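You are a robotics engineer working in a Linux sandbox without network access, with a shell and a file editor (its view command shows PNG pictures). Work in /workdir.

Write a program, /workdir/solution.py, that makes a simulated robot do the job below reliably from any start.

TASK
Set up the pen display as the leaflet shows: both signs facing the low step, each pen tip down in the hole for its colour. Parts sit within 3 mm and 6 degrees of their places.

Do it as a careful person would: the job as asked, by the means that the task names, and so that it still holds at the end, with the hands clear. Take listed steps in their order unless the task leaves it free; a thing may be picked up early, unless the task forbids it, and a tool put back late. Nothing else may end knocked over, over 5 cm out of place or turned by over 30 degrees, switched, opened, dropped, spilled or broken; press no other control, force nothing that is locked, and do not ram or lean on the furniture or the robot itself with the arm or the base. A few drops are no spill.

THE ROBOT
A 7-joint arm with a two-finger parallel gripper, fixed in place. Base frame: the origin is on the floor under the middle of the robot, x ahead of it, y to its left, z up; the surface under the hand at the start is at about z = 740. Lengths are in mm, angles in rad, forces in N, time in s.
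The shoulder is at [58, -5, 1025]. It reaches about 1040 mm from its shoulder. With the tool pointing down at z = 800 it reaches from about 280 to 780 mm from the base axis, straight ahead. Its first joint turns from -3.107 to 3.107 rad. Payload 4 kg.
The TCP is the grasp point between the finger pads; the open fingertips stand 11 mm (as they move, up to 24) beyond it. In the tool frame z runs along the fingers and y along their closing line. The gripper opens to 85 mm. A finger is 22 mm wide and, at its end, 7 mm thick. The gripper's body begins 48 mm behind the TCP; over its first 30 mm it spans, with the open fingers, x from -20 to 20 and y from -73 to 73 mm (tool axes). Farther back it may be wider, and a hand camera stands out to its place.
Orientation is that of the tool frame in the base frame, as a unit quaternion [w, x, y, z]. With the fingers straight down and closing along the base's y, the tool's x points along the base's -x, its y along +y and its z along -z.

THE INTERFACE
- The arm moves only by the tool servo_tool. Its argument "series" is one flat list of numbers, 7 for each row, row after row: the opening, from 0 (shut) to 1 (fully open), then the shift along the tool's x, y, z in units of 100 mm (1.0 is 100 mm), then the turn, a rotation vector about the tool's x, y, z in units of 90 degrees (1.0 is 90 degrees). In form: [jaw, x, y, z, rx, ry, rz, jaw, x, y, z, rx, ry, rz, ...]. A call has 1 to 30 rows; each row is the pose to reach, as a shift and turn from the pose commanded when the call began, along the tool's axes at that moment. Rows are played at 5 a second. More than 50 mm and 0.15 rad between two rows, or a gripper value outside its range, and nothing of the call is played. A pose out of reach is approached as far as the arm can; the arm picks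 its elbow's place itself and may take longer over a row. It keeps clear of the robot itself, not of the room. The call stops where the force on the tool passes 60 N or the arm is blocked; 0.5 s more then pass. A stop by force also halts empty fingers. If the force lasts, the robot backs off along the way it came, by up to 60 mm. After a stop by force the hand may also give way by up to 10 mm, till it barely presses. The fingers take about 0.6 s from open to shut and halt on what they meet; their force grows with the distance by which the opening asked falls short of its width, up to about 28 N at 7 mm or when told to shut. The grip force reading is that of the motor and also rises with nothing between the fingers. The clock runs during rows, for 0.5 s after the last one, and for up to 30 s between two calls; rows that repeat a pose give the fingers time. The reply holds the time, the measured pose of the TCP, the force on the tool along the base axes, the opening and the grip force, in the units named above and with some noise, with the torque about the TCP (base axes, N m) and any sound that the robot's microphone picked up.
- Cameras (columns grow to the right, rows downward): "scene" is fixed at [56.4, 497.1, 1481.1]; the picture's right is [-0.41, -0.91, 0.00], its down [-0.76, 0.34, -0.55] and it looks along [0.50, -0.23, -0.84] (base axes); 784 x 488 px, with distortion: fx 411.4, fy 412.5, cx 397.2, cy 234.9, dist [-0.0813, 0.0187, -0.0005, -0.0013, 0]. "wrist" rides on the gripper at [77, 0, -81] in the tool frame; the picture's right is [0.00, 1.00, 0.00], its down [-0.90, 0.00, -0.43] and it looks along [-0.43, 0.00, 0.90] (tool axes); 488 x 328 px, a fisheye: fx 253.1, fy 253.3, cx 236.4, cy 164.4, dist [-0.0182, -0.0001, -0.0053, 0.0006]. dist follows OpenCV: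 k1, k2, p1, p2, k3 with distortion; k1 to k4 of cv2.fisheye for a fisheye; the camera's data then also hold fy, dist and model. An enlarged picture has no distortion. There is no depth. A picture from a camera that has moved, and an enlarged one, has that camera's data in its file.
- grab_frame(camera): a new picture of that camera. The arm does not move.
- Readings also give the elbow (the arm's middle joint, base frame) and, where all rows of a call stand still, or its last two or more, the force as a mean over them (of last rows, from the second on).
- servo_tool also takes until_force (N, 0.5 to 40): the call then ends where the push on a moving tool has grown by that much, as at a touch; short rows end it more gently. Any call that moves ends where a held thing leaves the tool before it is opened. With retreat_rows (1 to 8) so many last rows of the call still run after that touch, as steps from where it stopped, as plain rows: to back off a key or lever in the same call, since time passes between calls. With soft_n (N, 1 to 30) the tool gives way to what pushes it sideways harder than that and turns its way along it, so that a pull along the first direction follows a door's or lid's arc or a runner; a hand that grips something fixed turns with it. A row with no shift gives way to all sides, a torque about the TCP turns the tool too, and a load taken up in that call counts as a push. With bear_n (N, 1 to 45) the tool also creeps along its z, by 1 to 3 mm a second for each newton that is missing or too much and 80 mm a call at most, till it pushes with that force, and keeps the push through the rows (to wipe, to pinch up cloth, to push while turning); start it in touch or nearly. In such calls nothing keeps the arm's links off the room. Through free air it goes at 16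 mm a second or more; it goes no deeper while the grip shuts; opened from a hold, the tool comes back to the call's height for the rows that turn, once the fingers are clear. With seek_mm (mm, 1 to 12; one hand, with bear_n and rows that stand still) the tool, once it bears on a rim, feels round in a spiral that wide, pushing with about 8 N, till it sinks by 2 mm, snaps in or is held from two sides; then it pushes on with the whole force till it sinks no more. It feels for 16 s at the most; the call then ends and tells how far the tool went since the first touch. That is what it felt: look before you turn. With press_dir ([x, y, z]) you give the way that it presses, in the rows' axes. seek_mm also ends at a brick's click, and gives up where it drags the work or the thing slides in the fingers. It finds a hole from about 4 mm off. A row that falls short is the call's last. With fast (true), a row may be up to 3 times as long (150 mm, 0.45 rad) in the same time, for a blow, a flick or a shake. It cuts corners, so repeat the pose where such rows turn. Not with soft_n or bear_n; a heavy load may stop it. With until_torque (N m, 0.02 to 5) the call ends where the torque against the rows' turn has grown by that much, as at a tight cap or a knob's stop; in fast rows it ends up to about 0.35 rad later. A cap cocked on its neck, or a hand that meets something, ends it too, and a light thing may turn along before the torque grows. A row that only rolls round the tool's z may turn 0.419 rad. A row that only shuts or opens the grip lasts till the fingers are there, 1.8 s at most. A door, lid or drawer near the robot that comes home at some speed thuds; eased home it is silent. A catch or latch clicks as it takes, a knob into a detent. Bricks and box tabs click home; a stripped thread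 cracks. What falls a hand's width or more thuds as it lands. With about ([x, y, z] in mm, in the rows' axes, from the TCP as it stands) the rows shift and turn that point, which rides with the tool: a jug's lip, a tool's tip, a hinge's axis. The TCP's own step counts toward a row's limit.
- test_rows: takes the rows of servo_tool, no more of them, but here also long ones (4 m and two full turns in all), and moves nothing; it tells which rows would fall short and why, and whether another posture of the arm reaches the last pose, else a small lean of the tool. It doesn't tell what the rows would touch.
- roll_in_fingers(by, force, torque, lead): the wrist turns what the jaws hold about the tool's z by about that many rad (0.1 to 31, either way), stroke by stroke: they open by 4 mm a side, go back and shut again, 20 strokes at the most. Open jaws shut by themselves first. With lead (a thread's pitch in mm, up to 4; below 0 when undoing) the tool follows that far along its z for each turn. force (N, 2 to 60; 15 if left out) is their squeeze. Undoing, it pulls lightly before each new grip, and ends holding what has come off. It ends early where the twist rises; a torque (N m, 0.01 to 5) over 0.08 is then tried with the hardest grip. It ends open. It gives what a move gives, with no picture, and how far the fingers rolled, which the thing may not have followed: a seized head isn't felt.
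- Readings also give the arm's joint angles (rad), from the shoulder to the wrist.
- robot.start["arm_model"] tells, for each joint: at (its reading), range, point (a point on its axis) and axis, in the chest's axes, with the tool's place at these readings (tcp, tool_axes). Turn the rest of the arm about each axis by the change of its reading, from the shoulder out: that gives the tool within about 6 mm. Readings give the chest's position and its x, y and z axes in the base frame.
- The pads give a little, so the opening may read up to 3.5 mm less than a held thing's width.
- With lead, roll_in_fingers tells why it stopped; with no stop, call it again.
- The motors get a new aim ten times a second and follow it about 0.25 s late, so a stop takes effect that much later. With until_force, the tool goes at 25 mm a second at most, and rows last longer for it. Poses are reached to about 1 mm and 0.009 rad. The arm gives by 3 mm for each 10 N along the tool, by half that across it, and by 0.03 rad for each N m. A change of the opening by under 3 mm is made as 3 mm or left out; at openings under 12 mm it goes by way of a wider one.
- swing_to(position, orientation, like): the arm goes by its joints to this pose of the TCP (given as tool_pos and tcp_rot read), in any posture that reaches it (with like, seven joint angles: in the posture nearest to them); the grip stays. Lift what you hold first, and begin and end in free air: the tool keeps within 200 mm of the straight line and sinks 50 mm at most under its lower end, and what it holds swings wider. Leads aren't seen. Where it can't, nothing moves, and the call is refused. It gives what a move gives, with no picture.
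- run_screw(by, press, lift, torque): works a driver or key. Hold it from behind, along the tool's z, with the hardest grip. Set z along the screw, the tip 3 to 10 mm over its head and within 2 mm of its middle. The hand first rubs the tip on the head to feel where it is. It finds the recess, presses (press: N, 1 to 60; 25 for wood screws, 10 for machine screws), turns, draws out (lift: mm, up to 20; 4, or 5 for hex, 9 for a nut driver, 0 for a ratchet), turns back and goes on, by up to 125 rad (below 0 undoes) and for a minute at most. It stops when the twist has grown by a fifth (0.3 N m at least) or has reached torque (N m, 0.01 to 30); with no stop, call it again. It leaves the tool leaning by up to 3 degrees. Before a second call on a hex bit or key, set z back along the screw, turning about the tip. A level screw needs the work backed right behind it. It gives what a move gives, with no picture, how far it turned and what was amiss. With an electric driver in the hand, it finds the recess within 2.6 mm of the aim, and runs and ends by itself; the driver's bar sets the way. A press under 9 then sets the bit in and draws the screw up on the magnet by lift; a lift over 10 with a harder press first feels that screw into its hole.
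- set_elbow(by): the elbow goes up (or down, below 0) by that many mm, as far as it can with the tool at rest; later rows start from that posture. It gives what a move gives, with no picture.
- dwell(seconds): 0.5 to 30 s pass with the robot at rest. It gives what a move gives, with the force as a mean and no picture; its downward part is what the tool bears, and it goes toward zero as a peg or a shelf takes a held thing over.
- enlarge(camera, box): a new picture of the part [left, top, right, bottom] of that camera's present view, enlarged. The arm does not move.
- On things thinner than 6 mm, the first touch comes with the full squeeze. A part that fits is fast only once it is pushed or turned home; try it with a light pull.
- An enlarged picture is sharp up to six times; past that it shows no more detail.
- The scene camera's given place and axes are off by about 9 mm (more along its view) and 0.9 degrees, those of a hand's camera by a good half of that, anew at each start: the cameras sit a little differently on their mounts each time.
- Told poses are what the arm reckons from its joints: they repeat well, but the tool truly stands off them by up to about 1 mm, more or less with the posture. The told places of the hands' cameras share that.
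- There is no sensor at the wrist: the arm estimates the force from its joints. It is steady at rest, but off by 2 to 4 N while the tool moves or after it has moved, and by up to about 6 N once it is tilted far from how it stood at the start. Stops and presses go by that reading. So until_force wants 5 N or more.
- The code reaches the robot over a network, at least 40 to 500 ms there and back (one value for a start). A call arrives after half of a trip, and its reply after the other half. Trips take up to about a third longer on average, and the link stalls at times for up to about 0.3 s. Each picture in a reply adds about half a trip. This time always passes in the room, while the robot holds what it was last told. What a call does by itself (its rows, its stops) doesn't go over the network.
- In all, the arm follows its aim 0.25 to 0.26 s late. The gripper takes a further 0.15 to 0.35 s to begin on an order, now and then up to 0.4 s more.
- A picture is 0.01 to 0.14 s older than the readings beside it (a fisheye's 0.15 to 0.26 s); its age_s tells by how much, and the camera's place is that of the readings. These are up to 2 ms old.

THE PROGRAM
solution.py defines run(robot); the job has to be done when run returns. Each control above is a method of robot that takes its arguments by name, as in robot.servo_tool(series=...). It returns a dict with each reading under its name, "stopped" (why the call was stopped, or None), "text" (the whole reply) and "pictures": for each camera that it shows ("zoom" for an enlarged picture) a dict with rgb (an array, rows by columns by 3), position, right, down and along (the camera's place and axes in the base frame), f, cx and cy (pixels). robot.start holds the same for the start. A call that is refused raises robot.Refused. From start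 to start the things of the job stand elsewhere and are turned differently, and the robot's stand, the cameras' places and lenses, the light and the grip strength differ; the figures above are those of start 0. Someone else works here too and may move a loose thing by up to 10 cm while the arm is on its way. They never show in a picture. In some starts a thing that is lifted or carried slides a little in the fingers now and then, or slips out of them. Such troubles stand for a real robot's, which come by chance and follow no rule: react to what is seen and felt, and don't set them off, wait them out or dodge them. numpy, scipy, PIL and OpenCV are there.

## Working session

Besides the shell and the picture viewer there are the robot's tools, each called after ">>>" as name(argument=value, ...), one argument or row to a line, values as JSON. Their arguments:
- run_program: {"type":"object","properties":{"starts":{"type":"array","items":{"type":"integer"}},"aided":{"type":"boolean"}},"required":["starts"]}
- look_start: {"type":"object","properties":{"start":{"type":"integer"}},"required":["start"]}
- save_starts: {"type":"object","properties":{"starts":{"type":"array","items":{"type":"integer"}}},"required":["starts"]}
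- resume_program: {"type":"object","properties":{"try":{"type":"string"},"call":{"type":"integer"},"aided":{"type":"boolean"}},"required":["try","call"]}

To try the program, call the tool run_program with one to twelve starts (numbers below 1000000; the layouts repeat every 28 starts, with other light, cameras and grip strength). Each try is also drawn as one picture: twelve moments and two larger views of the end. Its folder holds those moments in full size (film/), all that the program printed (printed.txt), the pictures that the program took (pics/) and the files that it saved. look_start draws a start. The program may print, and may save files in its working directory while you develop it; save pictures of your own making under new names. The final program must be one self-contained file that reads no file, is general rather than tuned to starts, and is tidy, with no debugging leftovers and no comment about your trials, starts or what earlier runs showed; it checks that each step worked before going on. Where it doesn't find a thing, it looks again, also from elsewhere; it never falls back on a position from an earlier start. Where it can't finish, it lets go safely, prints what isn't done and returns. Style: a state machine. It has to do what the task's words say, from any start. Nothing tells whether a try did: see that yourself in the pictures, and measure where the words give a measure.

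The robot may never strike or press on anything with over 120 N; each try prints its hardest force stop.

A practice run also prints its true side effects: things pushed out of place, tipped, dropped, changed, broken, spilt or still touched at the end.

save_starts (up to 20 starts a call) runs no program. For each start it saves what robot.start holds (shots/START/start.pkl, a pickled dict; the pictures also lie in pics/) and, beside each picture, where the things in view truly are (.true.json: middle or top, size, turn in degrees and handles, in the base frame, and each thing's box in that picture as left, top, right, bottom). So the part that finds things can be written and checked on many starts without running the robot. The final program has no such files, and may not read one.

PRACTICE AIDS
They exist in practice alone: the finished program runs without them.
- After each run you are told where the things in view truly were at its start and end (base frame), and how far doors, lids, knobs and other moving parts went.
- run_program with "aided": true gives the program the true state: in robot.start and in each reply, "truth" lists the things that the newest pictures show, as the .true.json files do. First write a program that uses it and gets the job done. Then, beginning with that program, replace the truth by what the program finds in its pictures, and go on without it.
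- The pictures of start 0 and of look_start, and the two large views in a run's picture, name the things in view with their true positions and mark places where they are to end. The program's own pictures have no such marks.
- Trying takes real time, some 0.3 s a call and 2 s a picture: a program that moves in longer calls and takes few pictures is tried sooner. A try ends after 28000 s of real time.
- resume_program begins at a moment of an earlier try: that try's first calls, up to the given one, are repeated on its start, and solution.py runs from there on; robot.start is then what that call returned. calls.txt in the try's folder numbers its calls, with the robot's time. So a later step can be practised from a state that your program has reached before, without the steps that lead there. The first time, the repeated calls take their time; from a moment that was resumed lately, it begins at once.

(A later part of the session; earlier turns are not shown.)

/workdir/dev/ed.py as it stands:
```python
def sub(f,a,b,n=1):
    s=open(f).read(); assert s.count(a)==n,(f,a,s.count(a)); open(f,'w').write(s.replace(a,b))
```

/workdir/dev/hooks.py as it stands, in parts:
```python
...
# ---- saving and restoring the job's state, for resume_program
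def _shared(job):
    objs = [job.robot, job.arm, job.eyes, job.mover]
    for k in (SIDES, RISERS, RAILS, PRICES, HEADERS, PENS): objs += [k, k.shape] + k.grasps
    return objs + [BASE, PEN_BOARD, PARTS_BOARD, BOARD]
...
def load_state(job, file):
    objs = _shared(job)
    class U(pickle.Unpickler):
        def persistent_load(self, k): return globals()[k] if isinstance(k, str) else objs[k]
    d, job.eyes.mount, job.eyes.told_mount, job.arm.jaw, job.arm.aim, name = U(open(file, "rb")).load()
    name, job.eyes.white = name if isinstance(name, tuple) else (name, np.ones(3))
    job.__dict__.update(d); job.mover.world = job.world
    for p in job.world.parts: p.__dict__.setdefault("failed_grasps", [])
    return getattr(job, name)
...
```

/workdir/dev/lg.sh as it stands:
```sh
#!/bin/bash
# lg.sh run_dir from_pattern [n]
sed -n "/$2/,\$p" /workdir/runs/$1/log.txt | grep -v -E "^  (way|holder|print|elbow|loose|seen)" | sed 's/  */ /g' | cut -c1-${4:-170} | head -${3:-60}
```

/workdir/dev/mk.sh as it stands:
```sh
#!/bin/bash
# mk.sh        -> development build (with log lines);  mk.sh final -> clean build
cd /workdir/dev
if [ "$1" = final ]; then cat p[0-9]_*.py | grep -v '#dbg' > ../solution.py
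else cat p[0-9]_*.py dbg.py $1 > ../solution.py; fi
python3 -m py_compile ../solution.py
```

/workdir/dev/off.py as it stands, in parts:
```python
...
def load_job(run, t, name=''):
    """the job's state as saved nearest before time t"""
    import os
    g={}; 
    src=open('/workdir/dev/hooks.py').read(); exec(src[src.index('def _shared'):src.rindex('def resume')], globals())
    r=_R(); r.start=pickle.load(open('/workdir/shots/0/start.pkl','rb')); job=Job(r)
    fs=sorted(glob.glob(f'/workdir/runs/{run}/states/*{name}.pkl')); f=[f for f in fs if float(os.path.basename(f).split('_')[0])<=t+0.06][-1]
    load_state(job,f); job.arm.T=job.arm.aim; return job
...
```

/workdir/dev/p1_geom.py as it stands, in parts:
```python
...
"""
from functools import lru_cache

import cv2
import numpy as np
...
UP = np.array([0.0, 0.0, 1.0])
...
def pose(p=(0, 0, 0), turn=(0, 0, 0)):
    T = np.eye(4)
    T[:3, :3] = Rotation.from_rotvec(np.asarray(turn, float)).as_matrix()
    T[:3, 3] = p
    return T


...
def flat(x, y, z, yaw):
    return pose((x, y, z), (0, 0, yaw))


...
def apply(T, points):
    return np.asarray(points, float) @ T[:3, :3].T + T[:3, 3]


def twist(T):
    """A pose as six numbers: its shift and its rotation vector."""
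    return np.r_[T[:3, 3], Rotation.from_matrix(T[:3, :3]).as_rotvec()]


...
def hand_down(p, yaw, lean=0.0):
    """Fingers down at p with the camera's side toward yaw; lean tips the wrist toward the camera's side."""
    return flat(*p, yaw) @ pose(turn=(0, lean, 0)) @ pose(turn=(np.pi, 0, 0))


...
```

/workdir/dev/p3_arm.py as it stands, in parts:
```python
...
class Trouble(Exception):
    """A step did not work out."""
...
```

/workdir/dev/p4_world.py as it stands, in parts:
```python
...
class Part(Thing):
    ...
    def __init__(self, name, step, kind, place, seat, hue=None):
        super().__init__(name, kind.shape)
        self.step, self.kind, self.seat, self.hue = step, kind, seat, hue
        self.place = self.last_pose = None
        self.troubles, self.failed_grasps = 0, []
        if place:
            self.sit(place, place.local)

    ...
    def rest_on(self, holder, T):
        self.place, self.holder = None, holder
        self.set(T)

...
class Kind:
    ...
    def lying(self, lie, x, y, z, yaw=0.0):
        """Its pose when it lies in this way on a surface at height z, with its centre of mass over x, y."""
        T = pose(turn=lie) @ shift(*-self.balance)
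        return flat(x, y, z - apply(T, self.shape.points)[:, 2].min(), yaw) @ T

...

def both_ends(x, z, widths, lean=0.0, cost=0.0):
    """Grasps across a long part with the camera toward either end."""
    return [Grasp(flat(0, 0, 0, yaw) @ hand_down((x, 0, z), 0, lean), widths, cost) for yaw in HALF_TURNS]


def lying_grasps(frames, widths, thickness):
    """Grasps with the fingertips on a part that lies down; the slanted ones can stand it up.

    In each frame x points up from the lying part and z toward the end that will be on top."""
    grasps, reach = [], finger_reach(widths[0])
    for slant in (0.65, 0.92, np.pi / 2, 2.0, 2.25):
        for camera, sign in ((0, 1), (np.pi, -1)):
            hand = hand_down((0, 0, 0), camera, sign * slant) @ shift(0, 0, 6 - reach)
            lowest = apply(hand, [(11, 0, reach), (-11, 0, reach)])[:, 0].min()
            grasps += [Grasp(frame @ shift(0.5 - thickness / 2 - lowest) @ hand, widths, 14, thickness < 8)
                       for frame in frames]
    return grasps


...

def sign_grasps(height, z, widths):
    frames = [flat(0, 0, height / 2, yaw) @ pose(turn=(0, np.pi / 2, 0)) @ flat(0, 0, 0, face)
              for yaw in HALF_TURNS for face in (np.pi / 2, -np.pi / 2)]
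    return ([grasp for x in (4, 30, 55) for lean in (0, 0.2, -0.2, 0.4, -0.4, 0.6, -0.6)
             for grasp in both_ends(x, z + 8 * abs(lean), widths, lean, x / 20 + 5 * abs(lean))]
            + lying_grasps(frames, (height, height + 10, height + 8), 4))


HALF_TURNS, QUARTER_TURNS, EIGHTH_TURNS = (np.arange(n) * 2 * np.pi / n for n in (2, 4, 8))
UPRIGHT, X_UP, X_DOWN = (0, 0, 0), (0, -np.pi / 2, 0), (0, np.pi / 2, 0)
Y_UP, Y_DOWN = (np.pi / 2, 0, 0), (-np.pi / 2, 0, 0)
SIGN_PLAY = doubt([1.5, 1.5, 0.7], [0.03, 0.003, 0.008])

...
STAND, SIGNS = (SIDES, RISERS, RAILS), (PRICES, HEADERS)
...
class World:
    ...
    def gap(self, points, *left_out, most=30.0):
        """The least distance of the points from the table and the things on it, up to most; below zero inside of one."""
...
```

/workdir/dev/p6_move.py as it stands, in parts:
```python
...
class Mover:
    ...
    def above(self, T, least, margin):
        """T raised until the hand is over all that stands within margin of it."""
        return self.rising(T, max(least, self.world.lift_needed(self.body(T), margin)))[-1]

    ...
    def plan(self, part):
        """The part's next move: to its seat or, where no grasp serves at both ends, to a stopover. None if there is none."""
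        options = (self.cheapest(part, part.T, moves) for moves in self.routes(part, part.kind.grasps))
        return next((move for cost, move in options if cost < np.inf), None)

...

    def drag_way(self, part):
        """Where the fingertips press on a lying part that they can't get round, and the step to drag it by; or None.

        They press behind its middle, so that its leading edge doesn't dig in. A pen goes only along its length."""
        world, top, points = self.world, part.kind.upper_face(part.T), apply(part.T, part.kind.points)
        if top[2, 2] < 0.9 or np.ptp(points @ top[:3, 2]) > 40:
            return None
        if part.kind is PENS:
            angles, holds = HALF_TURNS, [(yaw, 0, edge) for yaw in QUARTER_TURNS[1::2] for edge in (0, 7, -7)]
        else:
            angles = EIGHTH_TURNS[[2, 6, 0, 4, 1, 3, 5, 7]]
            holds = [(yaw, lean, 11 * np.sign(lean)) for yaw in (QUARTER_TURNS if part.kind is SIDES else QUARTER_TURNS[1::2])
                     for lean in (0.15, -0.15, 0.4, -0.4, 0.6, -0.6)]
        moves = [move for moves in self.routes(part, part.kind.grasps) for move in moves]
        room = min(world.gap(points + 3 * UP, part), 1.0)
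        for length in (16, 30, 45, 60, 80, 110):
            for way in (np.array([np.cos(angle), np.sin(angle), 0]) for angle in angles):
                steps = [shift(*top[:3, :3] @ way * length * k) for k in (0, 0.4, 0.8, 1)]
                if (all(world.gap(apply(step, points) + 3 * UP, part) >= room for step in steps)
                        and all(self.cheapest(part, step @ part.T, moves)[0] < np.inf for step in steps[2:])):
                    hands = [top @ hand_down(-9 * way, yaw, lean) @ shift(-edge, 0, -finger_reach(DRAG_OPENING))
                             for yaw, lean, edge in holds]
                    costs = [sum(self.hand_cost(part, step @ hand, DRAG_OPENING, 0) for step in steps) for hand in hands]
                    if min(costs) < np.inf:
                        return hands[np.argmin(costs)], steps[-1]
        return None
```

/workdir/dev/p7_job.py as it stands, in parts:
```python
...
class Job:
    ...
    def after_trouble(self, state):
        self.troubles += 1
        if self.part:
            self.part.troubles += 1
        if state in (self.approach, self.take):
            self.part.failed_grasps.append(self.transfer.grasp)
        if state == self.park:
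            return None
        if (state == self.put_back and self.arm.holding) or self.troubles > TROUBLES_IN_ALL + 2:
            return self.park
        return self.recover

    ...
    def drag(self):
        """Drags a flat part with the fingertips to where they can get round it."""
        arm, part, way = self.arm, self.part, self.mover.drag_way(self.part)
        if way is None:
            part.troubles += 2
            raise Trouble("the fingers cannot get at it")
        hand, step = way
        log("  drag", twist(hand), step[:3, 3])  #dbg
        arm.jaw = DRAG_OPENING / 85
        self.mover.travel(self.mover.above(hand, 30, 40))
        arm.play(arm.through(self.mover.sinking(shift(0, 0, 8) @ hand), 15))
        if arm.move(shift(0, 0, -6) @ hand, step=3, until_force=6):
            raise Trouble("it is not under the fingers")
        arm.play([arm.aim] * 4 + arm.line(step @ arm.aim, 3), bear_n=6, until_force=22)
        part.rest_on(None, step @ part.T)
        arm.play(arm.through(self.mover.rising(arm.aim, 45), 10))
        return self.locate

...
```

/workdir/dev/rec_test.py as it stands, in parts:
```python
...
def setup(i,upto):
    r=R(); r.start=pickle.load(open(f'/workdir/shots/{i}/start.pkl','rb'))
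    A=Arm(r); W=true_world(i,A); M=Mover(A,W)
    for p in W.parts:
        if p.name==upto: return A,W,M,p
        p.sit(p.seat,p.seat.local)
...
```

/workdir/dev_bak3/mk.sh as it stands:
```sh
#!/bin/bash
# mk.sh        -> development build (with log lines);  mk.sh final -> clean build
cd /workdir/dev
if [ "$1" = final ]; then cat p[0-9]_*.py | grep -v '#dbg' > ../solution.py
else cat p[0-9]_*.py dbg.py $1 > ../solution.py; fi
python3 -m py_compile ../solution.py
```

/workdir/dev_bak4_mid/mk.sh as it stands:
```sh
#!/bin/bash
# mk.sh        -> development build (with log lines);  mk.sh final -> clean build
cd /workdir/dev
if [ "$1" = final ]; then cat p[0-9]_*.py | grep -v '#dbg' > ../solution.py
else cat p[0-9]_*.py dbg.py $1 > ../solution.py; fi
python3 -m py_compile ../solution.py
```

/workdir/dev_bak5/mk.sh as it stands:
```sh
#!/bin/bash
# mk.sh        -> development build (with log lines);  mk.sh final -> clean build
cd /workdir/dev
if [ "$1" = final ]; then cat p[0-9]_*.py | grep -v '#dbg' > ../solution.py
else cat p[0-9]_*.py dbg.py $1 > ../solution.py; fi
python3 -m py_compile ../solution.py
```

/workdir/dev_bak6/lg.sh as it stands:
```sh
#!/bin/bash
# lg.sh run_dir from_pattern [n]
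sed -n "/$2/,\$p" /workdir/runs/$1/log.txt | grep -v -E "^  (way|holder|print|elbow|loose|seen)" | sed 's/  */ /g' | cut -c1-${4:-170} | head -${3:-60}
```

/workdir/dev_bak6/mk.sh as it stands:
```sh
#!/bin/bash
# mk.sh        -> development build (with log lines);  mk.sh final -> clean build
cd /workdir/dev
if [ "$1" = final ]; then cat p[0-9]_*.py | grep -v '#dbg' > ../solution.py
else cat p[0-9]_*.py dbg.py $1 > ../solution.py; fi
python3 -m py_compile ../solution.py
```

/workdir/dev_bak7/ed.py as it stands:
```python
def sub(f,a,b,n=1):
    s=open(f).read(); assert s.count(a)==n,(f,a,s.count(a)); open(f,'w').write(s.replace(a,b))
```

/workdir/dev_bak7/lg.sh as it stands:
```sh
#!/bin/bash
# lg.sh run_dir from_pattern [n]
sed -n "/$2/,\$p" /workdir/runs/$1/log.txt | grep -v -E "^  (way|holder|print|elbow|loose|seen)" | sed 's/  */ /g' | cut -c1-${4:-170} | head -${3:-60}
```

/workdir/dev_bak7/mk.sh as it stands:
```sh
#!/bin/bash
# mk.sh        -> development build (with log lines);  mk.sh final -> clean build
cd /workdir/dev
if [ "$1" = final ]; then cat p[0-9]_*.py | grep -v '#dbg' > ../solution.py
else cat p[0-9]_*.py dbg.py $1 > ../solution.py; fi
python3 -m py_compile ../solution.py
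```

View /workdir/dev/a.png

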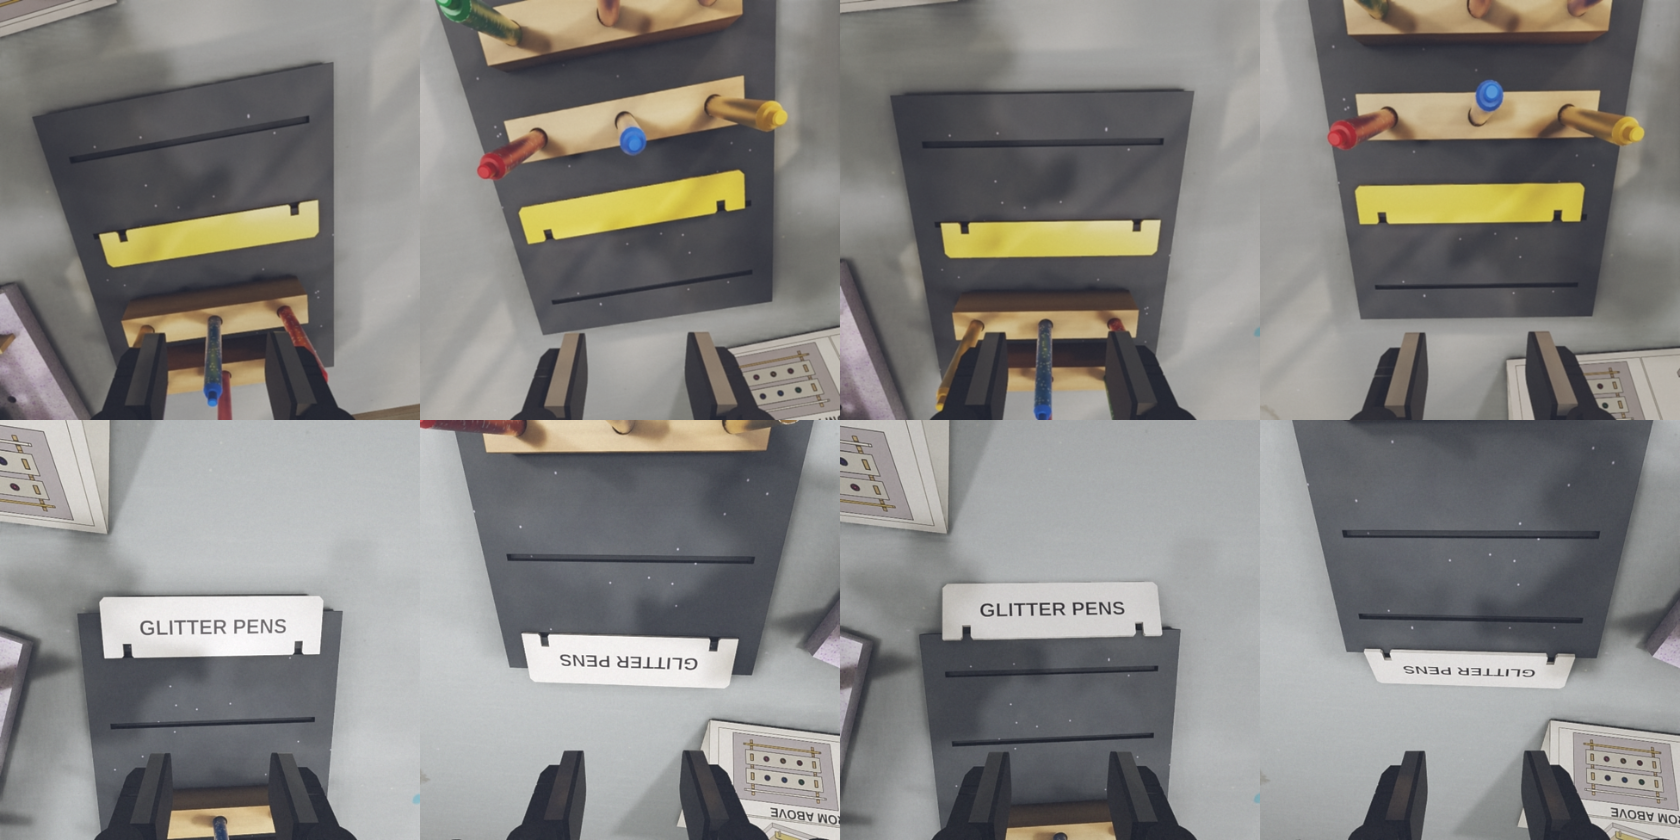

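```bash
cd /workdir/dev && cat rec_test.py plan_test.py
```

```text
from off import *
import off
off.log=lambda *a: None
class R: pass
def setup(i,upto):
    r=R(); r.start=pickle.load(open(f'/workdir/shots/{i}/start.pkl','rb'))
    A=Arm(r); W=true_world(i,A); M=Mover(A,W)
    for p in W.parts:
        if p.name==upto: return A,W,M,p
        p.sit(p.seat,p.seat.local)
def route(A,W,M,p):
    out=[]
    for k in range(4):
        t=M.plan(p)
        if t is None: return out+['NONE']
        out.append(f"{t.seat.holder.name[:5]}{'/slot' if t.seat.sink and t.seat is not p.seat else ''} c{t.cost:.0f}")
        if t.seat is p.seat: return out
        p.rest_on(None,t.T)
    return out
if __name__=='__main__':
  for i in map(int,sys.argv[1:]):
    A,W,M,p=setup(i,'price sign'); p.rest_on(None,W.pen_board.T@p.kind.lying(Y_UP,0,55,0))
    t0=time.time()
    for k,moves in enumerate(M.routes(p,p.kind.grasps)):
        print(i,k,len(moves),[(m.seat.holder.name[:5],m.seat.sink,round(m.cost),m.grasp.width) for m in moves][:30],round(time.time()-t0,1))
from off import *
import off
class R: pass
for i in map(int,sys.argv[1:]) if len(sys.argv)>1 else range(28):
    r=R(); r.start=pickle.load(open(f'/workdir/shots/{i}/start.pkl','rb'))
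    A=Arm(r); W=true_world(i,A)
    if W is None: print(i,'no world'); continue
    M=Mover(A,W); notes=[]
    off.log=lambda *a: None
    def go(goal,tag):
        p=A.through(sum(M.legs_to(goal),[]))
        g=min(W.gap(M.body(T)) for T in p[::2]); st=max(A.stretch(T) for T in p)
        g0=min(W.gap(M.body(T)) for T in (p[0],p[-1]))
        lean=max(angle_of(-T[2,2]) for T in p)
        if g<min(8,g0-1) or st>3 or lean>0.7: notes.append(f'{tag} gap {g:.0f} st {st:.0f} lean {lean:.1f}')
        A.T=A.aim=goal; A.joints[6]=A.roll_at(goal)
    t0=time.time()
    for p in W.parts:
      while not p.done:
        t=M.plan(p)
        if t is None: notes.append(p.name+' NO PLAN'); p.sit(p.seat,p.seat.local); break
        g=t.grasp.T
        if t.seat is not p.seat or p.kind is SIDES and t.grasp.cost>0 or p.kind is not SIDES and t.grasp.cost>1.6: notes.append(f'{p.name} {t.seat.holder.name} g{g[:3,3].round(0).tolist()} lean {np.arccos(-g[2,2]):.2f} c{t.cost:.1f}')
        A.width=t.grasp.opening; lift=W.lift_to_free(p,p.T)
        go(M.above(p.T@g,50,60),p.name+' appr')
        A.T=A.aim=p.T@g; p.rest_on(A,p.T); A.width=t.grasp.width; A.T=A.aim=shift(0,0,lift)@A.T
        go(M.above(shift(0,0,t.seat.sink+8)@t.T@inv(p.local),15,25),p.name+' carry')
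        A.T=A.aim=t.T@g; p.sit(t.seat,t.seated); A.T=A.aim=M.rising(A.T@shift(0,0,-30),30)[-1]
    print(i,round(time.time()-t0),notes,flush=True)
```

```bash
cd /workdir/dev && python3 - <<'E'
from ed import sub
sub('p4_world.py','''    frames = [flat(0, 0, height / 2, yaw) @ pose(turn=(0, np.pi / 2, 0)) @ flat(0, 0, 0, face)
              for yaw in HALF_TURNS for face in (np.pi / 2, -np.pi / 2)]''','''    frames = [flat(0, 0, height / 2, yaw) @ pose(turn=(0, np.pi / 2, 0)) @ flat(0, 0, along, face)
              for along in ALONGS for yaw in HALF_TURNS for face in (np.pi / 2, -np.pi / 2)]''')
sub('p4_world.py','def sign_grasps(','ALONGS = eval(__import__("os").environ.get("AL", "(0, 55)"))\ndef sign_grasps(')
E
cat > t7.py <<'E'
from rec_test import *
rng=np.random.default_rng(1); res={}
for name,y0 in (('price sign',40),('header sign',105)):
  for i in range(0,28,2):
    for k in range(2):
        A,W,M,p=setup(i,name)
        while True:
            y=y0+rng.choice([-1,1])*rng.uniform(12,38); lie=p.kind.lies[rng.integers(2)]; yaw=rng.normal()*0.15+np.pi*rng.integers(2); x=rng.normal()*15
            T=W.pen_board.T@p.kind.lying(lie,x,y,0,yaw)
            if y<138 and W.gap(apply(T,p.kind.points)+UP,p)>0: break
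        p.rest_on(None,T); t0=time.time(); t=M.plan(p)
        print(name[:5],i,round(y),'NONE' if t is None else f'{t.seat.holder.name[:5]} {t.seat.sink} g{t.grasp.T[:3,3].round()} c{t.cost:.0f}',round(time.time()-t0,1),flush=True)
E
(AL="(0,)" timeout 570 python3 t7.py > /tmp/o1.txt 2>&1 &); AL="(0,55)" timeout 570 python3 t7.py > /tmp/o2.txt 2>&1; paste /tmp/o1.txt /tmp/o2.txt | expand -t 60
```

```text
price 0 3 NONE 2.3                                          price 0 3 NONE 2.5
price 0 63 parts 14 g[-10.  23.  16.] c24 1.0               price 0 63 parts 14 g[-10.  23.  16.] c24 0.7
price 2 8 NONE 1.9                                          price 2 8 NONE 2.2
price 2 20 NONE 1.4                                         price 2 20 parts 14 g[-68.  21.  16.] c24 1.2
price 4 59 parts 0.0 g[ 0. 21. 16.] c38 1.9                 price 4 59 parts 0.0 g[65. 23. 16.] c38 3.5
price 4 56 parts 14 g[-10.  23.  16.] c24 0.9               price 4 56 parts 14 g[-10.  23.  16.] c24 1.0
price 6 8 NONE 2.7                                          price 6 8 NONE 3.7
price 6 64 parts 0.0 g[  7. -24.  16.] c38 2.7              price 6 64 parts 14 g[-45. -23.  16.] c24 1.2
price 8 67 parts 0.0 g[  0. -21.  16.] c39 1.5              price 8 67 parts 0.0 g[ 55. -21.  16.] c39 2.6
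price 8 72 parts 0.0 g[ -0. -21.  16.] c39 1.5              price 8 72 parts 0.0 g[ 55. -21.  16.] c39 2.6
price 10 72 NONE 2.1                                        price 10 72 parts 0.0 g[-55. -21.  16.] c39 2.5
price 10 6 NONE 2.1                                         price 10 6 NONE 2.7
price 12 59 parts 0.0 g[ -7. -24.  16.] c38 2.0             price 12 59 parts 0.0 g[-68. -21.  16.] c38 3.3
price 12 21 NONE 2.4                                        price 12 21 parts 14 g[ 68. -21.  16.] c24 1.1
price 14 67 NONE 1.8                                        price 14 67 parts 14 g[-68.  21.  16.] c24 1.0
price 14 73 NONE 1.8                                        price 14 73 NONE 2.3
price 16 58 parts 14 g[ 10. -23.  16.] c24 0.7              price 16 58 parts 14 g[ 68. -21.  16.] c24 0.9
price 16 24 NONE 1.5                                        price 16 24 parts 0.0 g[65. 23. 16.] c38 3.4
price 18 62 parts 0.0 g[ 0. 21. 16.] c38 1.3                price 18 62 parts 14 g[-68.  21.  16.] c24 1.0
price 18 25 NONE 1.3                                        price 18 25 parts 0.0 g[-55.  21.  16.] c38 2.5
price 20 63 parts 0.0 g[ -0. -21.  16.] c39 1.1             price 20 63 parts 0.0 g[-48. -24.  16.] c39 1.4
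price 20 61 parts 0.0 g[ -0. -21.  16.] c39 1.3             price 20 61 parts 0.0 g[-48. -24.  16.] c39 1.5
price 22 21 NONE 2.8                                        price 22 21 parts 14 g[65. 23. 16.] c26 0.7
price 22 10 NONE 2.4                                        price 22 10 parts 14 g[-65. -23.  16.] c26 1.0
price 24 16 NONE 2.5                                        price 24 16 parts 0.0 g[-65. -23.  16.] c38 3.7
price 24 21 NONE 2.5                                        price 24 21 NONE 3.7
price 26 3 NONE 2.0                                         price 26 3 NONE 1.9
price 26 76 NONE 2.0                                        price 26 76 parts 0.0 g[ 55. -21.  16.] c38 1.6
heade 0 130 parts 14 g[ 11. -19.  25.] c21 0.8              heade 0 130 parts 14 g[ 63. -21.  25.] c21 0.5
heade 0 85 parts 14 g[ 11. -19.  25.] c21 0.8               heade 0 85 parts 14 g[ 66. -19.  25.] c21 0.5
heade 2 136 NONE 2.7                                        heade 2 136 NONE 2.5
heade 2 71 parts 14 g[ 11. -19.  25.] c21 0.8               heade 2 71 parts 14 g[ 63. -21.  25.] c21 0.5
heade 4 131 parts 14 g[  9. -21.  25.] c21 0.7              heade 4 131 parts 14 g[  9. -21.  25.] c21 0.5
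heade 4 88 parts 14 g[-9. 21. 25.] c21 0.5                  heade 4 88 parts 14 g[-63.  21.  25.] c21 0.5
heade 6 127 parts 14 g[  8. -21.  25.] c21 0.5              heade 6 127 parts 14 g[-46. -21.  25.] c21 0.5
heade 6 130 parts 14 g[  8. -21.  25.] c21 0.5              heade 6 130 parts 14 g[-46. -21.  25.] c21 0.5
heade 8 122 parts 0.0 g[ 9. 21. 25.] c35 1.1                heade 8 122 parts 0.0 g[55. 19. 25.] c35 1.5
heade 8 67 parts 0.0 g[ 9. 21. 25.] c35 1.0                 heade 8 67 parts 0.0 g[55. 19. 25.] c35 1.5
heade 10 77 parts 14 g[ 11. -19.  25.] c21 0.5              heade 10 77 parts 14 g[ 66. -19.  25.] c21 0.5
heade 10 129 parts 14 g[-11.  19.  25.] c21 0.5             heade 10 129 parts 14 g[-63.  21.  25.] c21 0.5
heade 12 78 parts 14 g[-9. 21. 25.] c21 0.5                 heade 12 78 parts 14 g[-9. 21. 25.] c21 0.5
heade 12 86 parts 14 g[ 11. -19.  25.] c21 0.5              heade 12 86 parts 14 g[ 66. -19.  25.] c21 0.5
heade 14 137 NONE 1.4                                       heade 14 137 NONE 1.8
heade 14 135 NONE 1.4                                       heade 14 135 NONE 1.8
heade 16 89 parts 14 g[-11. -19.  25.] c20 0.5              heade 16 89 parts 14 g[-11. -19.  25.] c20 0.5
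heade 16 120 parts 14 g[-11.  19.  25.] c20 0.5             heade 16 120 parts 14 g[-66.  19.  25.] c20 0.5
heade 18 79 parts 14 g[-11.  19.  25.] c21 1.1              heade 18 79 parts 14 g[-66.  19.  25.] c21 1.3
heade 18 76 parts 14 g[ 11. -19.  25.] c21 0.5              heade 18 76 parts 14 g[ 63. -21.  25.] c21 0.5
heade 20 120 parts 0.0 g[ -0. -19.  25.] c36 0.9            heade 20 120 parts 0.0 g[ -0. -19.  25.] c36 1.1
heade 20 86 parts 0.0 g[ 0. 19. 25.] c36 1.6                heade 20 86 parts 0.0 g[ 0. 19. 25.] c36 1.9
heade 22 76 parts 14 g[ 8. 21. 25.] c21 0.5                 heade 22 76 parts 14 g[-46.  21.  25.] c21 0.5
heade 22 121 parts 14 g[ -8. -21.  25.] c21 0.5             heade 22 121 parts 14 g[ 46. -21.  25.] c21 0.5
heade 24 87 parts 14 g[-9. 21. 25.] c21 1.3                 heade 24 87 parts 14 g[-9. 21. 25.] c21 1.5
heade 24 92 parts 14 g[-8. 21. 25.] c21 1.2                 heade 24 92 parts 14 g[-8. 21. 25.] c21 1.5
heade 26 68 parts 14 g[ 11. -19.  25.] c25 0.5              heade 26 68 parts 14 g[ 66. -19.  25.] c25 0.4
heade 26 84 parts 0.0 g[ 0. 19. 25.] c35 1.2                heade 26 84 parts 0.0 g[55. 19. 25.] c35 1.5
```

```bash
cd /workdir/dev && python3 - <<'E'
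from ed import sub
s=open('p4_world.py').read()
a=s.index('ALONGS ='); b=s.index('HALF_TURNS, QUARTER_TURNS, EIGHTH_TURNS =')
s=s[:a]+'''def sign_grasps(height, z, widths):
    """A sign is pinched from above. One that lies is taken by its edges, if need be near an end, beyond the notch."""
    grasps = [grasp for x in (4, 30, 55) for lean in (0, 0.2, -0.2, 0.4, -0.4, 0.6, -0.6)
              for grasp in both_ends(x, z + 8 * abs(lean), widths, lean, x / 20 + 5 * abs(lean))]
    for along, slants in ((0, SLANTS), (55, SLANTS), (83, SLANTS[:3])):
        frames = [flat(0, 0, height / 2, yaw) @ pose(turn=(0, np.pi / 2, 0)) @ flat(0, 0, along, face)
                  for yaw in HALF_TURNS for face in (np.pi / 2, -np.pi / 2)]
        grasps += lying_grasps(frames, (height, height + 10, height + 8), 4, slants, 14 + along / 12)
    return grasps


'''+s[b:]
open('p4_world.py','w').write(s)
sub('p4_world.py','''def lying_grasps(frames, widths, thickness):''','''def lying_grasps(frames, widths, thickness, slants=SLANTS, cost=14):''')
sub('p4_world.py','for slant in (0.65, 0.92, np.pi / 2, 2.0, 2.25):','for slant in slants:')
sub('p4_world.py','widths, 14, thickness < 8)','widths, cost, thickness < 8)')
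sub('p4_world.py','''def both_ends(''','''SLANTS = (0.65, 0.92, np.pi / 2, 2.0, 2.25)


def both_ends(''')
sub('p4_world.py','self.troubles, self.failed_grasps = 0, []','self.troubles, self.drags, self.failed_grasps = 0, 0, []')
sub('hooks.py','p.__dict__.setdefault("failed_grasps", [])','p.__dict__.setdefault("failed_grasps", []); p.__dict__.setdefault("drags", 0)')
sub('p6_move.py','''    def drag_way(self, part):
        """Where the fingertips press on a lying part that they can't get round, and the step to drag it by; or None.
''','''    def drag_ways(self, part):
        """Yields places for the fingertips on a lying part that they can't get round, each with a step to drag it by.
''')
sub('p6_move.py','''> 40:
            return None''','''> 40:
            return''')
sub('p6_move.py','''                        return hands[np.argmin(costs)], steps[-1]
        return None
''','''                        yield hands[np.argmin(costs)], steps[-1]
''')
sub('p6_move.py','hand_down(-9 * way,','hand_down(-5 * way,')
sub('p7_job.py','''        """Drags a flat part with the fingertips to where they can get round it."""
        arm, part, way = self.arm, self.part, self.mover.drag_way(self.part)
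        if way is None:
            part.troubles += 2
            raise Trouble("the fingers cannot get at it")
        hand, step = way
''','''        """Drags a flat part with the fingertips to where they can get round it. Its edge may catch, so each drag differs."""
        arm, part = self.arm, self.part
        ways = list(islice(self.mover.drag_ways(part), 2 * part.drags + 1))
        if not ways:
            part.troubles += 4
            raise Trouble("the fingers cannot get at it")
        hand, step = ways[2 * part.drags % len(ways)]
        part.drags += 1
''')
sub('p1_geom.py','from functools import lru_cache\n','from functools import lru_cache\nfrom itertools import islice\n')
E
sed -i 's/for name,y0 in (("price sign",40),("header sign",105)):/XX/' t7.py; timeout 570 python3 t7.py > /tmp/o2.txt 2>&1; grep -c NONE /tmp/o2.txt; grep -E "NONE|g\[ *-?(8|9)[0-9]" /tmp/o2.txt
```

```text
5
price 0 3 parts 0.0 g[-96. -21.  16.] c45 3.1
price 2 8 NONE 2.3
price 6 8 parts 0.0 g[-83.  21.  16.] c45 4.1
price 8 67 parts 14 g[ 96. -21.  16.] c31 0.7
price 10 6 parts 14 g[-96.  21.  16.] c31 0.6
price 14 67 parts 14 g[-93.  23.  16.] c31 0.5
price 14 73 parts 0.0 g[-83.  21.  16.] c45 1.2
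price 18 25 parts 14 g[-96.  21.  16.] c31 0.6
price 24 21 parts 14 g[-93.  23.  16.] c31 0.6
price 26 3 NONE 1.6
heade 2 136 NONE 1.9
heade 8 122 parts 14 g[-91.  21.  25.] c28 0.5
heade 14 137 NONE 1.7
heade 14 135 NONE 1.7
```

```bash
cd /workdir/dev && ./mk.sh && ls /workdir/runs/034_start109/states | grep -E "^00(5|6)" | tr '\n' ' '; awk '$2>680 && $2<730' /workdir/runs/034_start109/calls.txt; cat resume.txt 2>/dev/null; cat > faults.txt <<'E'
{109: {"until": 5},
 117: {"price sign": (30,), "header sign": (30,), "until": 5},
 118: {"price sign": (50,), "header sign": (50,), "until": 5},
 119: {"price sign": (70,), "header sign": (70,), "until": 5},
 120: {"price sign": (0,.12), "header sign": (0,.1), "until": 5},
 121: {"price sign": (0,.18), "header sign": (0,.15), "until": 5},
 122: {"price sign": (40,), "header sign": (60,), "until": 5},
}
E
```

```text
00506.4_survey.pkl 00520.4_choose.pkl 00520.4_search.pkl 00686.1_choose.pkl 226 684.3 s servo_tool
227 686.1 s servo_tool
228 686.3 s grab_frame
229 721.4 s servo_tool
230 723.1 s servo_tool
231 725.8 s servo_tool
232 725.9 s enlarge
233 727.8 s servo_tool
```

```bash
cd /workdir/dev && echo /workdir/runs/034_start109/states/00686.1_choose.pkl > resume.txt
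```

```text
(no output)
```

>>> resume_program(
  try="034_start109",
  call=228,
  aided=true,
)

```text
start 109: the program crashed; ended at 686 s after 0 calls; force stops 0; side effects: none; picture: runs/035_start109/film.png
truly, at the start (base frame, mm): resin base middle [358.0, 274.0, 752.0], turned 48.0 degrees; stepped side middle [203.0, 629.0, 846.0], turned -57.0 degrees; stepped side middle [244.0, 566.0, 846.0], turned -57.0 degrees; riser block middle [286.0, 510.0, 777.0], turned 33.0 degrees; pen rail middle [107.0, 476.0, 770.0], turned -57.0 degrees; pen rail middle [155.0, 508.0, 770.0], turned -57.0 degrees; header sign middle [700.0, 231.0, 775.0], turned -48.0 degrees; price sign middle [652.0, 188.0, 766.0], turned -48.0 degrees; green click pen middle [586.0, 50.0, 830.0], turned -48.0 degrees; blue click pen middle [591.0, 135.0, 830.0], turned -48.0 degrees; purple click pen middle [507.0, 137.0, 830.0], turned -48.0 degrees; red click pen middle [632.0, 88.0, 830.0], turned -48.0 degrees; gold click pen middle [551.0, 180.0, 830.0], turned -48.0 degrees; pink click pen middle [546.0, 95.0, 830.0], turned -48.0 degrees; stand parts board middle [197.0, 536.0, 753.0], turned -57.0 degrees
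truly, at the end (base frame, mm): resin base middle [358.0, 274.0, 752.0], turned 48.0 degrees; stepped side middle [407.0, 330.0, 852.0], turned 48.0 degrees; stepped side middle [306.0, 220.0, 852.0], turned 48.0 degrees; riser block middle [340.0, 291.0, 777.0], turned 47.0 degrees; pen rail middle [373.0, 259.0, 816.0], turned -132.0 degrees; pen rail middle [340.0, 291.0, 848.0], turned -132.0 degrees; header sign middle [700.0, 231.0, 775.0], turned -48.0 degrees; price sign middle [633.0, 166.0, 760.0], turned -57.0 degrees; green click pen middle [586.0, 50.0, 830.0], turned -48.0 degrees; blue click pen middle [591.0, 135.0, 830.0], turned -48.0 degrees; purple click pen middle [507.0, 137.0, 830.0], turned -48.0 degrees; red click pen middle [632.0, 88.0, 830.0], turned -48.0 degrees; gold click pen middle [551.0, 180.0, 830.0], turned -48.0 degrees; pink click pen middle [546.0, 95.0, 830.0], turned -48.0 degrees; pen and sign board middle [622.0, 161.0, 769.0], turned -48.0 degrees; pen display leaflet middle [670.0, 538.0, 873.0], turned -45.0 degrees
Traceback (most recent call last):
  File "<string>", line 91, in run
  File "solution.py", line 1470, in run
    state = state()
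  File "solution.py", line 1691, in choose
    self.transfer = self.mover.plan(self.part)
                    ~~~~~~~~~~~~~~~^^^^^^^^^^^
  File "solution.py", line 1408, in plan
    return next((move for cost, move in options if cost < np.inf), None)
  File "solution.py", line 1408, in <genexpr>
    return next((move for cost, move in options if cost < np.inf), None)
                                        ^^^^^^^
  File "solution.py", line 1407, in <genexpr>
    options = (self.cheapest(part, part.T, moves) for moves in self.routes(part, part.kind.grasps))
                                                               ~~~~~~~~~~~^^^^^^^^^^^^^^^^^^^^^^^^
  File "solution.py", line 1399, in routes
    found = [move for seat in seats for move in self.puts(
                                                ~~~~~~~~~^
  File "solution.py", line 1379, in puts
    cost = self.hand_cost(part, hand, grasp.parting, seat.sink + 8)
  File "solution.py", line 1366, in hand_cost
    gap = self.world.gap(points + up * UP - back * T[:3, 2], part, most=gap)
  File "solution.py", line 977, in gap
    T, boxes, margin = thing.T, thing.shape.boxes, 1.5 * max(least, 0) + 3
                                ^^^^^^^^^^^^^^^^^
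AttributeError: 'Grasp' object has no attribute 'boxes'
```

```bash
cd /workdir/dev && python3 - <<'E'
from ed import sub
sub('hooks.py','def _shared(job):','def _shared(job, old=False):')
sub('hooks.py','objs += [k, k.shape] + k.grasps','objs += [k, k.shape] + (k.grasps[:len(k.grasps) - 32] if old and k in SIGNS else k.grasps)')
sub('hooks.py','''    objs = _shared(job)
    class U''','''    objs = _shared(job, int(file.split("/runs/")[1][:3]) <= 34)
    class U''')
E
./mk.sh
```

```text
(no output)
```

>>> resume_program(
  try="034_start109",
  call=228,
  aided=true,
)

```text
start 109: the program crashed; ended at 686 s after 0 calls; force stops 0; side effects: none; picture: runs/036_start109/film.png
truly, at the start (base frame, mm): resin base middle [358.0, 274.0, 752.0], turned 48.0 degrees; stepped side middle [203.0, 629.0, 846.0], turned -57.0 degrees; stepped side middle [244.0, 566.0, 846.0], turned -57.0 degrees; riser block middle [286.0, 510.0, 777.0], turned 33.0 degrees; pen rail middle [107.0, 476.0, 770.0], turned -57.0 degrees; pen rail middle [155.0, 508.0, 770.0], turned -57.0 degrees; header sign middle [700.0, 231.0, 775.0], turned -48.0 degrees; price sign middle [652.0, 188.0, 766.0], turned -48.0 degrees; green click pen middle [586.0, 50.0, 830.0], turned -48.0 degrees; blue click pen middle [591.0, 135.0, 830.0], turned -48.0 degrees; purple click pen middle [507.0, 137.0, 830.0], turned -48.0 degrees; red click pen middle [632.0, 88.0, 830.0], turned -48.0 degrees; gold click pen middle [551.0, 180.0, 830.0], turned -48.0 degrees; pink click pen middle [546.0, 95.0, 830.0], turned -48.0 degrees; stand parts board middle [197.0, 536.0, 753.0], turned -57.0 degrees
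truly, at the end (base frame, mm): resin base middle [358.0, 274.0, 752.0], turned 48.0 degrees; stepped side middle [407.0, 330.0, 852.0], turned 48.0 degrees; stepped side middle [306.0, 220.0, 852.0], turned 48.0 degrees; riser block middle [340.0, 291.0, 777.0], turned 47.0 degrees; pen rail middle [373.0, 259.0, 816.0], turned -132.0 degrees; pen rail middle [340.0, 291.0, 848.0], turned -132.0 degrees; header sign middle [700.0, 231.0, 775.0], turned -48.0 degrees; price sign middle [633.0, 166.0, 760.0], turned -57.0 degrees; green click pen middle [586.0, 50.0, 830.0], turned -48.0 degrees; blue click pen middle [591.0, 135.0, 830.0], turned -48.0 degrees; purple click pen middle [507.0, 137.0, 830.0], turned -48.0 degrees; red click pen middle [632.0, 88.0, 830.0], turned -48.0 degrees; gold click pen middle [551.0, 180.0, 830.0], turned -48.0 degrees; pink click pen middle [546.0, 95.0, 830.0], turned -48.0 degrees; pen and sign board middle [622.0, 161.0, 769.0], turned -48.0 degrees; pen display leaflet middle [670.0, 538.0, 873.0], turned -45.0 degrees
Traceback (most recent call last):
  File "<string>", line 91, in run
  File "solution.py", line 1470, in run
    state = state()
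  File "solution.py", line 1691, in choose
    self.transfer = self.mover.plan(self.part)
                    ~~~~~~~~~~~~~~~^^^^^^^^^^^
  File "solution.py", line 1408, in plan
    return next((move for cost, move in options if cost < np.inf), None)
  File "solution.py", line 1408, in <genexpr>
    return next((move for cost, move in options if cost < np.inf), None)
                                        ^^^^^^^
  File "solution.py", line 1407, in <genexpr>
    options = (self.cheapest(part, part.T, moves) for moves in self.routes(part, part.kind.grasps))
                                                               ~~~~~~~~~~~^^^^^^^^^^^^^^^^^^^^^^^^
  File "solution.py", line 1399, in routes
    found = [move for seat in seats for move in self.puts(
                                                ~~~~~~~~~^
  File "solution.py", line 1379, in puts
    cost = self.hand_cost(part, hand, grasp.parting, seat.sink + 8)
  File "solution.py", line 1366, in hand_cost
    gap = self.world.gap(points + up * UP - back * T[:3, 2], part, most=gap)
  File "solution.py", line 977, in gap
    T, boxes, margin = thing.T, thing.shape.boxes, 1.5 * max(least, 0) + 3
                                ^^^^^^^^^^^^^^^^^
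AttributeError: 'Grasp' object has no attribute 'boxes'
```

```bash
cd /workdir/dev && sed -i 's/len(k.grasps) - 32/len(k.grasps) - 64/' hooks.py && python3 -c "
from off import *
job=load_job('034_start109',686.2,'choose'); p=job.world.signs[0]; t=job.mover.plan(p); print(t and (twist(t.grasp.T),t.cost,t.seat.sink))"
```

```text
(array([-68.261,  20.969,  16.   ,  -0.828,   1.67 ,  -1.67 ]), np.float64(28.625227633035493), 14)
```

>>> resume_program(
  try="034_start109",
  call=228,
  aided=true,
)

```text
start 109: the program ran to its end; ended at 916 s after 110 calls; force stops 0; side effects: none; picture: runs/037_start109/film.png
truly, at the start (base frame, mm): resin base middle [358.0, 274.0, 752.0], turned 48.0 degrees; stepped side middle [203.0, 629.0, 846.0], turned -57.0 degrees; stepped side middle [244.0, 566.0, 846.0], turned -57.0 degrees; riser block middle [286.0, 510.0, 777.0], turned 33.0 degrees; pen rail middle [107.0, 476.0, 770.0], turned -57.0 degrees; pen rail middle [155.0, 508.0, 770.0], turned -57.0 degrees; header sign middle [700.0, 231.0, 775.0], turned -48.0 degrees; price sign middle [652.0, 188.0, 766.0], turned -48.0 degrees; green click pen middle [586.0, 50.0, 830.0], turned -48.0 degrees; blue click pen middle [591.0, 135.0, 830.0], turned -48.0 degrees; purple click pen middle [507.0, 137.0, 830.0], turned -48.0 degrees; red click pen middle [632.0, 88.0, 830.0], turned -48.0 degrees; gold click pen middle [551.0, 180.0, 830.0], turned -48.0 degrees; pink click pen middle [546.0, 95.0, 830.0], turned -48.0 degrees; stand parts board middle [197.0, 536.0, 753.0], turned -57.0 degrees
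truly, at the end (base frame, mm): resin base middle [358.0, 274.0, 752.0], turned 48.0 degrees; stepped side middle [408.0, 331.0, 852.0], turned 48.0 degrees; stepped side middle [306.0, 220.0, 852.0], turned 48.0 degrees; riser block middle [340.0, 291.0, 777.0], turned 47.0 degrees; pen rail middle [373.0, 260.0, 816.0], turned -132.0 degrees; pen rail middle [340.0, 291.0, 848.0], turned -133.0 degrees; header sign middle [316.0, 313.0, 953.0], turned 48.0 degrees; price sign middle [398.0, 238.0, 784.0], turned 48.0 degrees; green click pen middle [585.0, 50.0, 830.0], turned -48.0 degrees; blue click pen middle [590.0, 134.0, 830.0], turned -48.0 degrees; purple click pen middle [507.0, 137.0, 830.0], turned -48.0 degrees; red click pen middle [632.0, 88.0, 830.0], turned -48.0 degrees; gold click pen middle [550.0, 179.0, 830.0], turned -48.0 degrees; pink click pen middle [545.0, 94.0, 830.0], turned -48.0 degrees; stand parts board middle [197.0, 536.0, 753.0], turned -57.0 degrees
Not done: green pen, blue pen, purple pen, red pen, gold pen, pink pen
VERDICT ok t 916
```

```bash
cd /workdir/dev && ./lg.sh 037_start109 "choose" 70 150
```

```text
[686] choose price sign J [ 0.5 0.9 0.8 0.5 -0.6 1.8 1.4]
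[686] approach price sign J [ 0.5 0.9 0.8 0.5 -0.6 1.8 1.4]
 plan parts board [ 0. 72.297 81. 1.209 1.209 -1.209] grasp [-68.261 20.969 16. -0.828 1.67 -1.67 ] 28.6
 part [ 0.239 0.126 -0.351 0.002 0.001 0.002] 0.95 125
[694] take price sign J [ 1.3 1.1 1.1 1.3 -0. 1.1 1.6]
 touch [ 0.18 0.643 -0.45 ] [2. 1.2 0.7]
 grip 32.0 [ 0.5 -0.3 2.4] [-0.311 1.03 -0.663 0. -0. -0.002]
 rock? [ 1.4 0.7 -1.3]
 rock? [ 1.4 0.7 -1.3]
 rock? [ 1.4 0.7 -1.3]
 rock? [ 1.4 0.7 -1.3]
 lifted [0.5 1.2 0.2]
[706] carry price sign J [ 1.3 1.3 1. 1.3 -0.1 1. 1.4]
 part [ 0.282 0.283 -0.045 0.001 -0. -0.004] 0.83 60
[723] insert price sign J [ 1.3 0.7 0.6 1.6 -1.2 1.1 2. ]
 down [-3.097 -0.132 -0.779 0.004 -0.001 -0.007] [1.846 1.184 6.1 ]
 part [ 0.464 0.653 -0.304 0.001 -0.001 0.005] 0.52 30
 part [ 4.058 0.573 0.009 0.001 -0.001 0.007] 0.88 51
[728] release price sign J [ 1.3 0.7 0.6 1.7 -1.2 1.1 2. ]
[733] locate price sign J [ 1.3 0.6 0.6 1.6 -1.1 1.2 1.9]
 examine [261.729 569.872 839.152 1.903 0.856 -2.04 ] 0.53 132 True -8.1
 examine [260.611 572.021 839.893 1.906 0.885 -2.055] 0.51 127 True -8.8
 examine [265.659 562.409 837.156 1.901 0.746 -2.003] 0.93 231 True -8.8
 examine [248.334 589.122 836.826 0.298 -1.554 0.598] 0.22 54 True -9.0
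 examine [238.819 544.968 837.131 -1.874 -0.387 -1.779] 0.7 174 True -8.7
[744] choose price sign J [ 1.7 1. 1.3 0.9 -1. 1.8 -1.8]
[744] approach price sign J [ 1.7 1. 1.3 0.9 -1. 1.8 -1.8]
 plan pen board [ 0. 40. -8. 0. 0. 3.142] grasp [-4. 0. 40.8 0. 2.542 0. ] 9.8
 part [0. 0. 0. 0. 0. 0.] 0.0 0
 part [0. 0. 0. 0. 0. 0.] 0.0 0
[760] take price sign J [ 1.7 0.5 0.1 2. 1.7 0.7 -2.6]
 grip 3.9 [ 1. 0.3 -0.3] [ 0.196 0.301 0.416 -0.001 -0.005 -0.001]
 rock? [ 2.7 -0.3 -0.9]
 rock? [ 2.7 -0.3 -0.9]
 rock? [ 2.7 -0.3 -0.9]
 rock? [ 2.7 -0.3 -0.9]
 lifted [ 1.1 1.1 -1.2]
[770] carry price sign J [ 1.6 0.7 -0.1 2.1 2. 0.9 -3. ]
 part [ 0.763 -0.023 -0. 0.001 -0. -0.002] 0.86 114
[786] insert price sign J [ 0.1 1.3 -0. 0.5 -0.4 1.7 -0.9]
 felt 4.157895344340204 [ 2.6 -2.7 0.2] stopped in row 8: the force on
 down [-0.889 -0.628 4.158 -0.004 0.006 -0. ] [3.745 0.157 0.2 ]
 part [ 2.216 0.108 -0. 0.001 -0. -0.005] 0.74 69
[790] release price sign J [ 0.1 1.3 -0. 0.5 -0.4 1.7 -0.9]
[794] locate price sign J [ 0. 1.3 -0. 0.4 -0.4 1.8 -0.9]
 examine [653.095 185.875 753.956 -0.051 0.025 2.295] 0.95 397 True -8.4
 examine [653.093 185.87 753.953 -0.051 0.025 2.295] 0.95 398 True -8.4
 examine [652.067 187.098 785.89 2.844 -1.281 0.062] 0.76 331 False -8.3
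 settle [-2.006 -0.538 3.886 0.002 0.045 -0. ] 1.58
[809] choose price sign J [ 0.2 0.8 -0.2 0.8 0.1 1.5 0.3]
[809] approach price sign J [ 0.2 0.8 -0.2 0.8 0.1 1.5 0.3]
 plan base [ 0. -54. 4. 0. 0. 0.] grasp [ 4. 0. 36. 3.142 0. 0. ] 6.1
 part [ 0.002 -0.109 0.115 -0.003 0. -0. ] 0.98 189
[817] take price sign J [ 0.1 0.9 -0.5 1. 0.4 1.3 1.7]
 grip 3.9 [-0.6 0.9 0.3] [-0.33 -0.146 -0.237 0.002 0.003 0.001]
 rock? [ 0.9 -1.6 -0.8]
 rock? [ 0.9 -1.6 -0.8]
 rock? [ 0.9 -1.6 -0.8]
 rock? [ 0.9 -1.6 -0.8]
 lifted [ 0.1 -2.4 -1.4]
[826] carry price sign J [ 0.1 1. -0.4 1.1 0.5 1.1 1.7]
 part [-0.595 0.267 -0. 0.004 -0. -0.002] 0.86 91
[839] insert price sign J [ 0.4 0.6 -0.2 1.9 0.1 0.7 0.2]
 down [ 0.061 0.593 4.147 0.074 -0.001 0.001] [ 0.488 -1.861 2.4 ]
 part [-0.051 0.011 -0. -0.002 0. -0.001] 0.72 73
[844] release price sign J [ 0.4 0.6 -0.2 1.9 0.1 0.6 0.2]
[848] check price sign J [ 0.2 0.6 -0.4 1.8 -0. 0.9 0.3]
 part [ 0.222 -0.063 -0.128 0.002 -0. 0.001] 0.92 410
 settle [ 0.222 -0.063 -0.128 0.002 -0. 0.001] 0.1
[862] choose price sign J [ 0.6 0.3 -0. 1.8 0. 1. -1.4]
```

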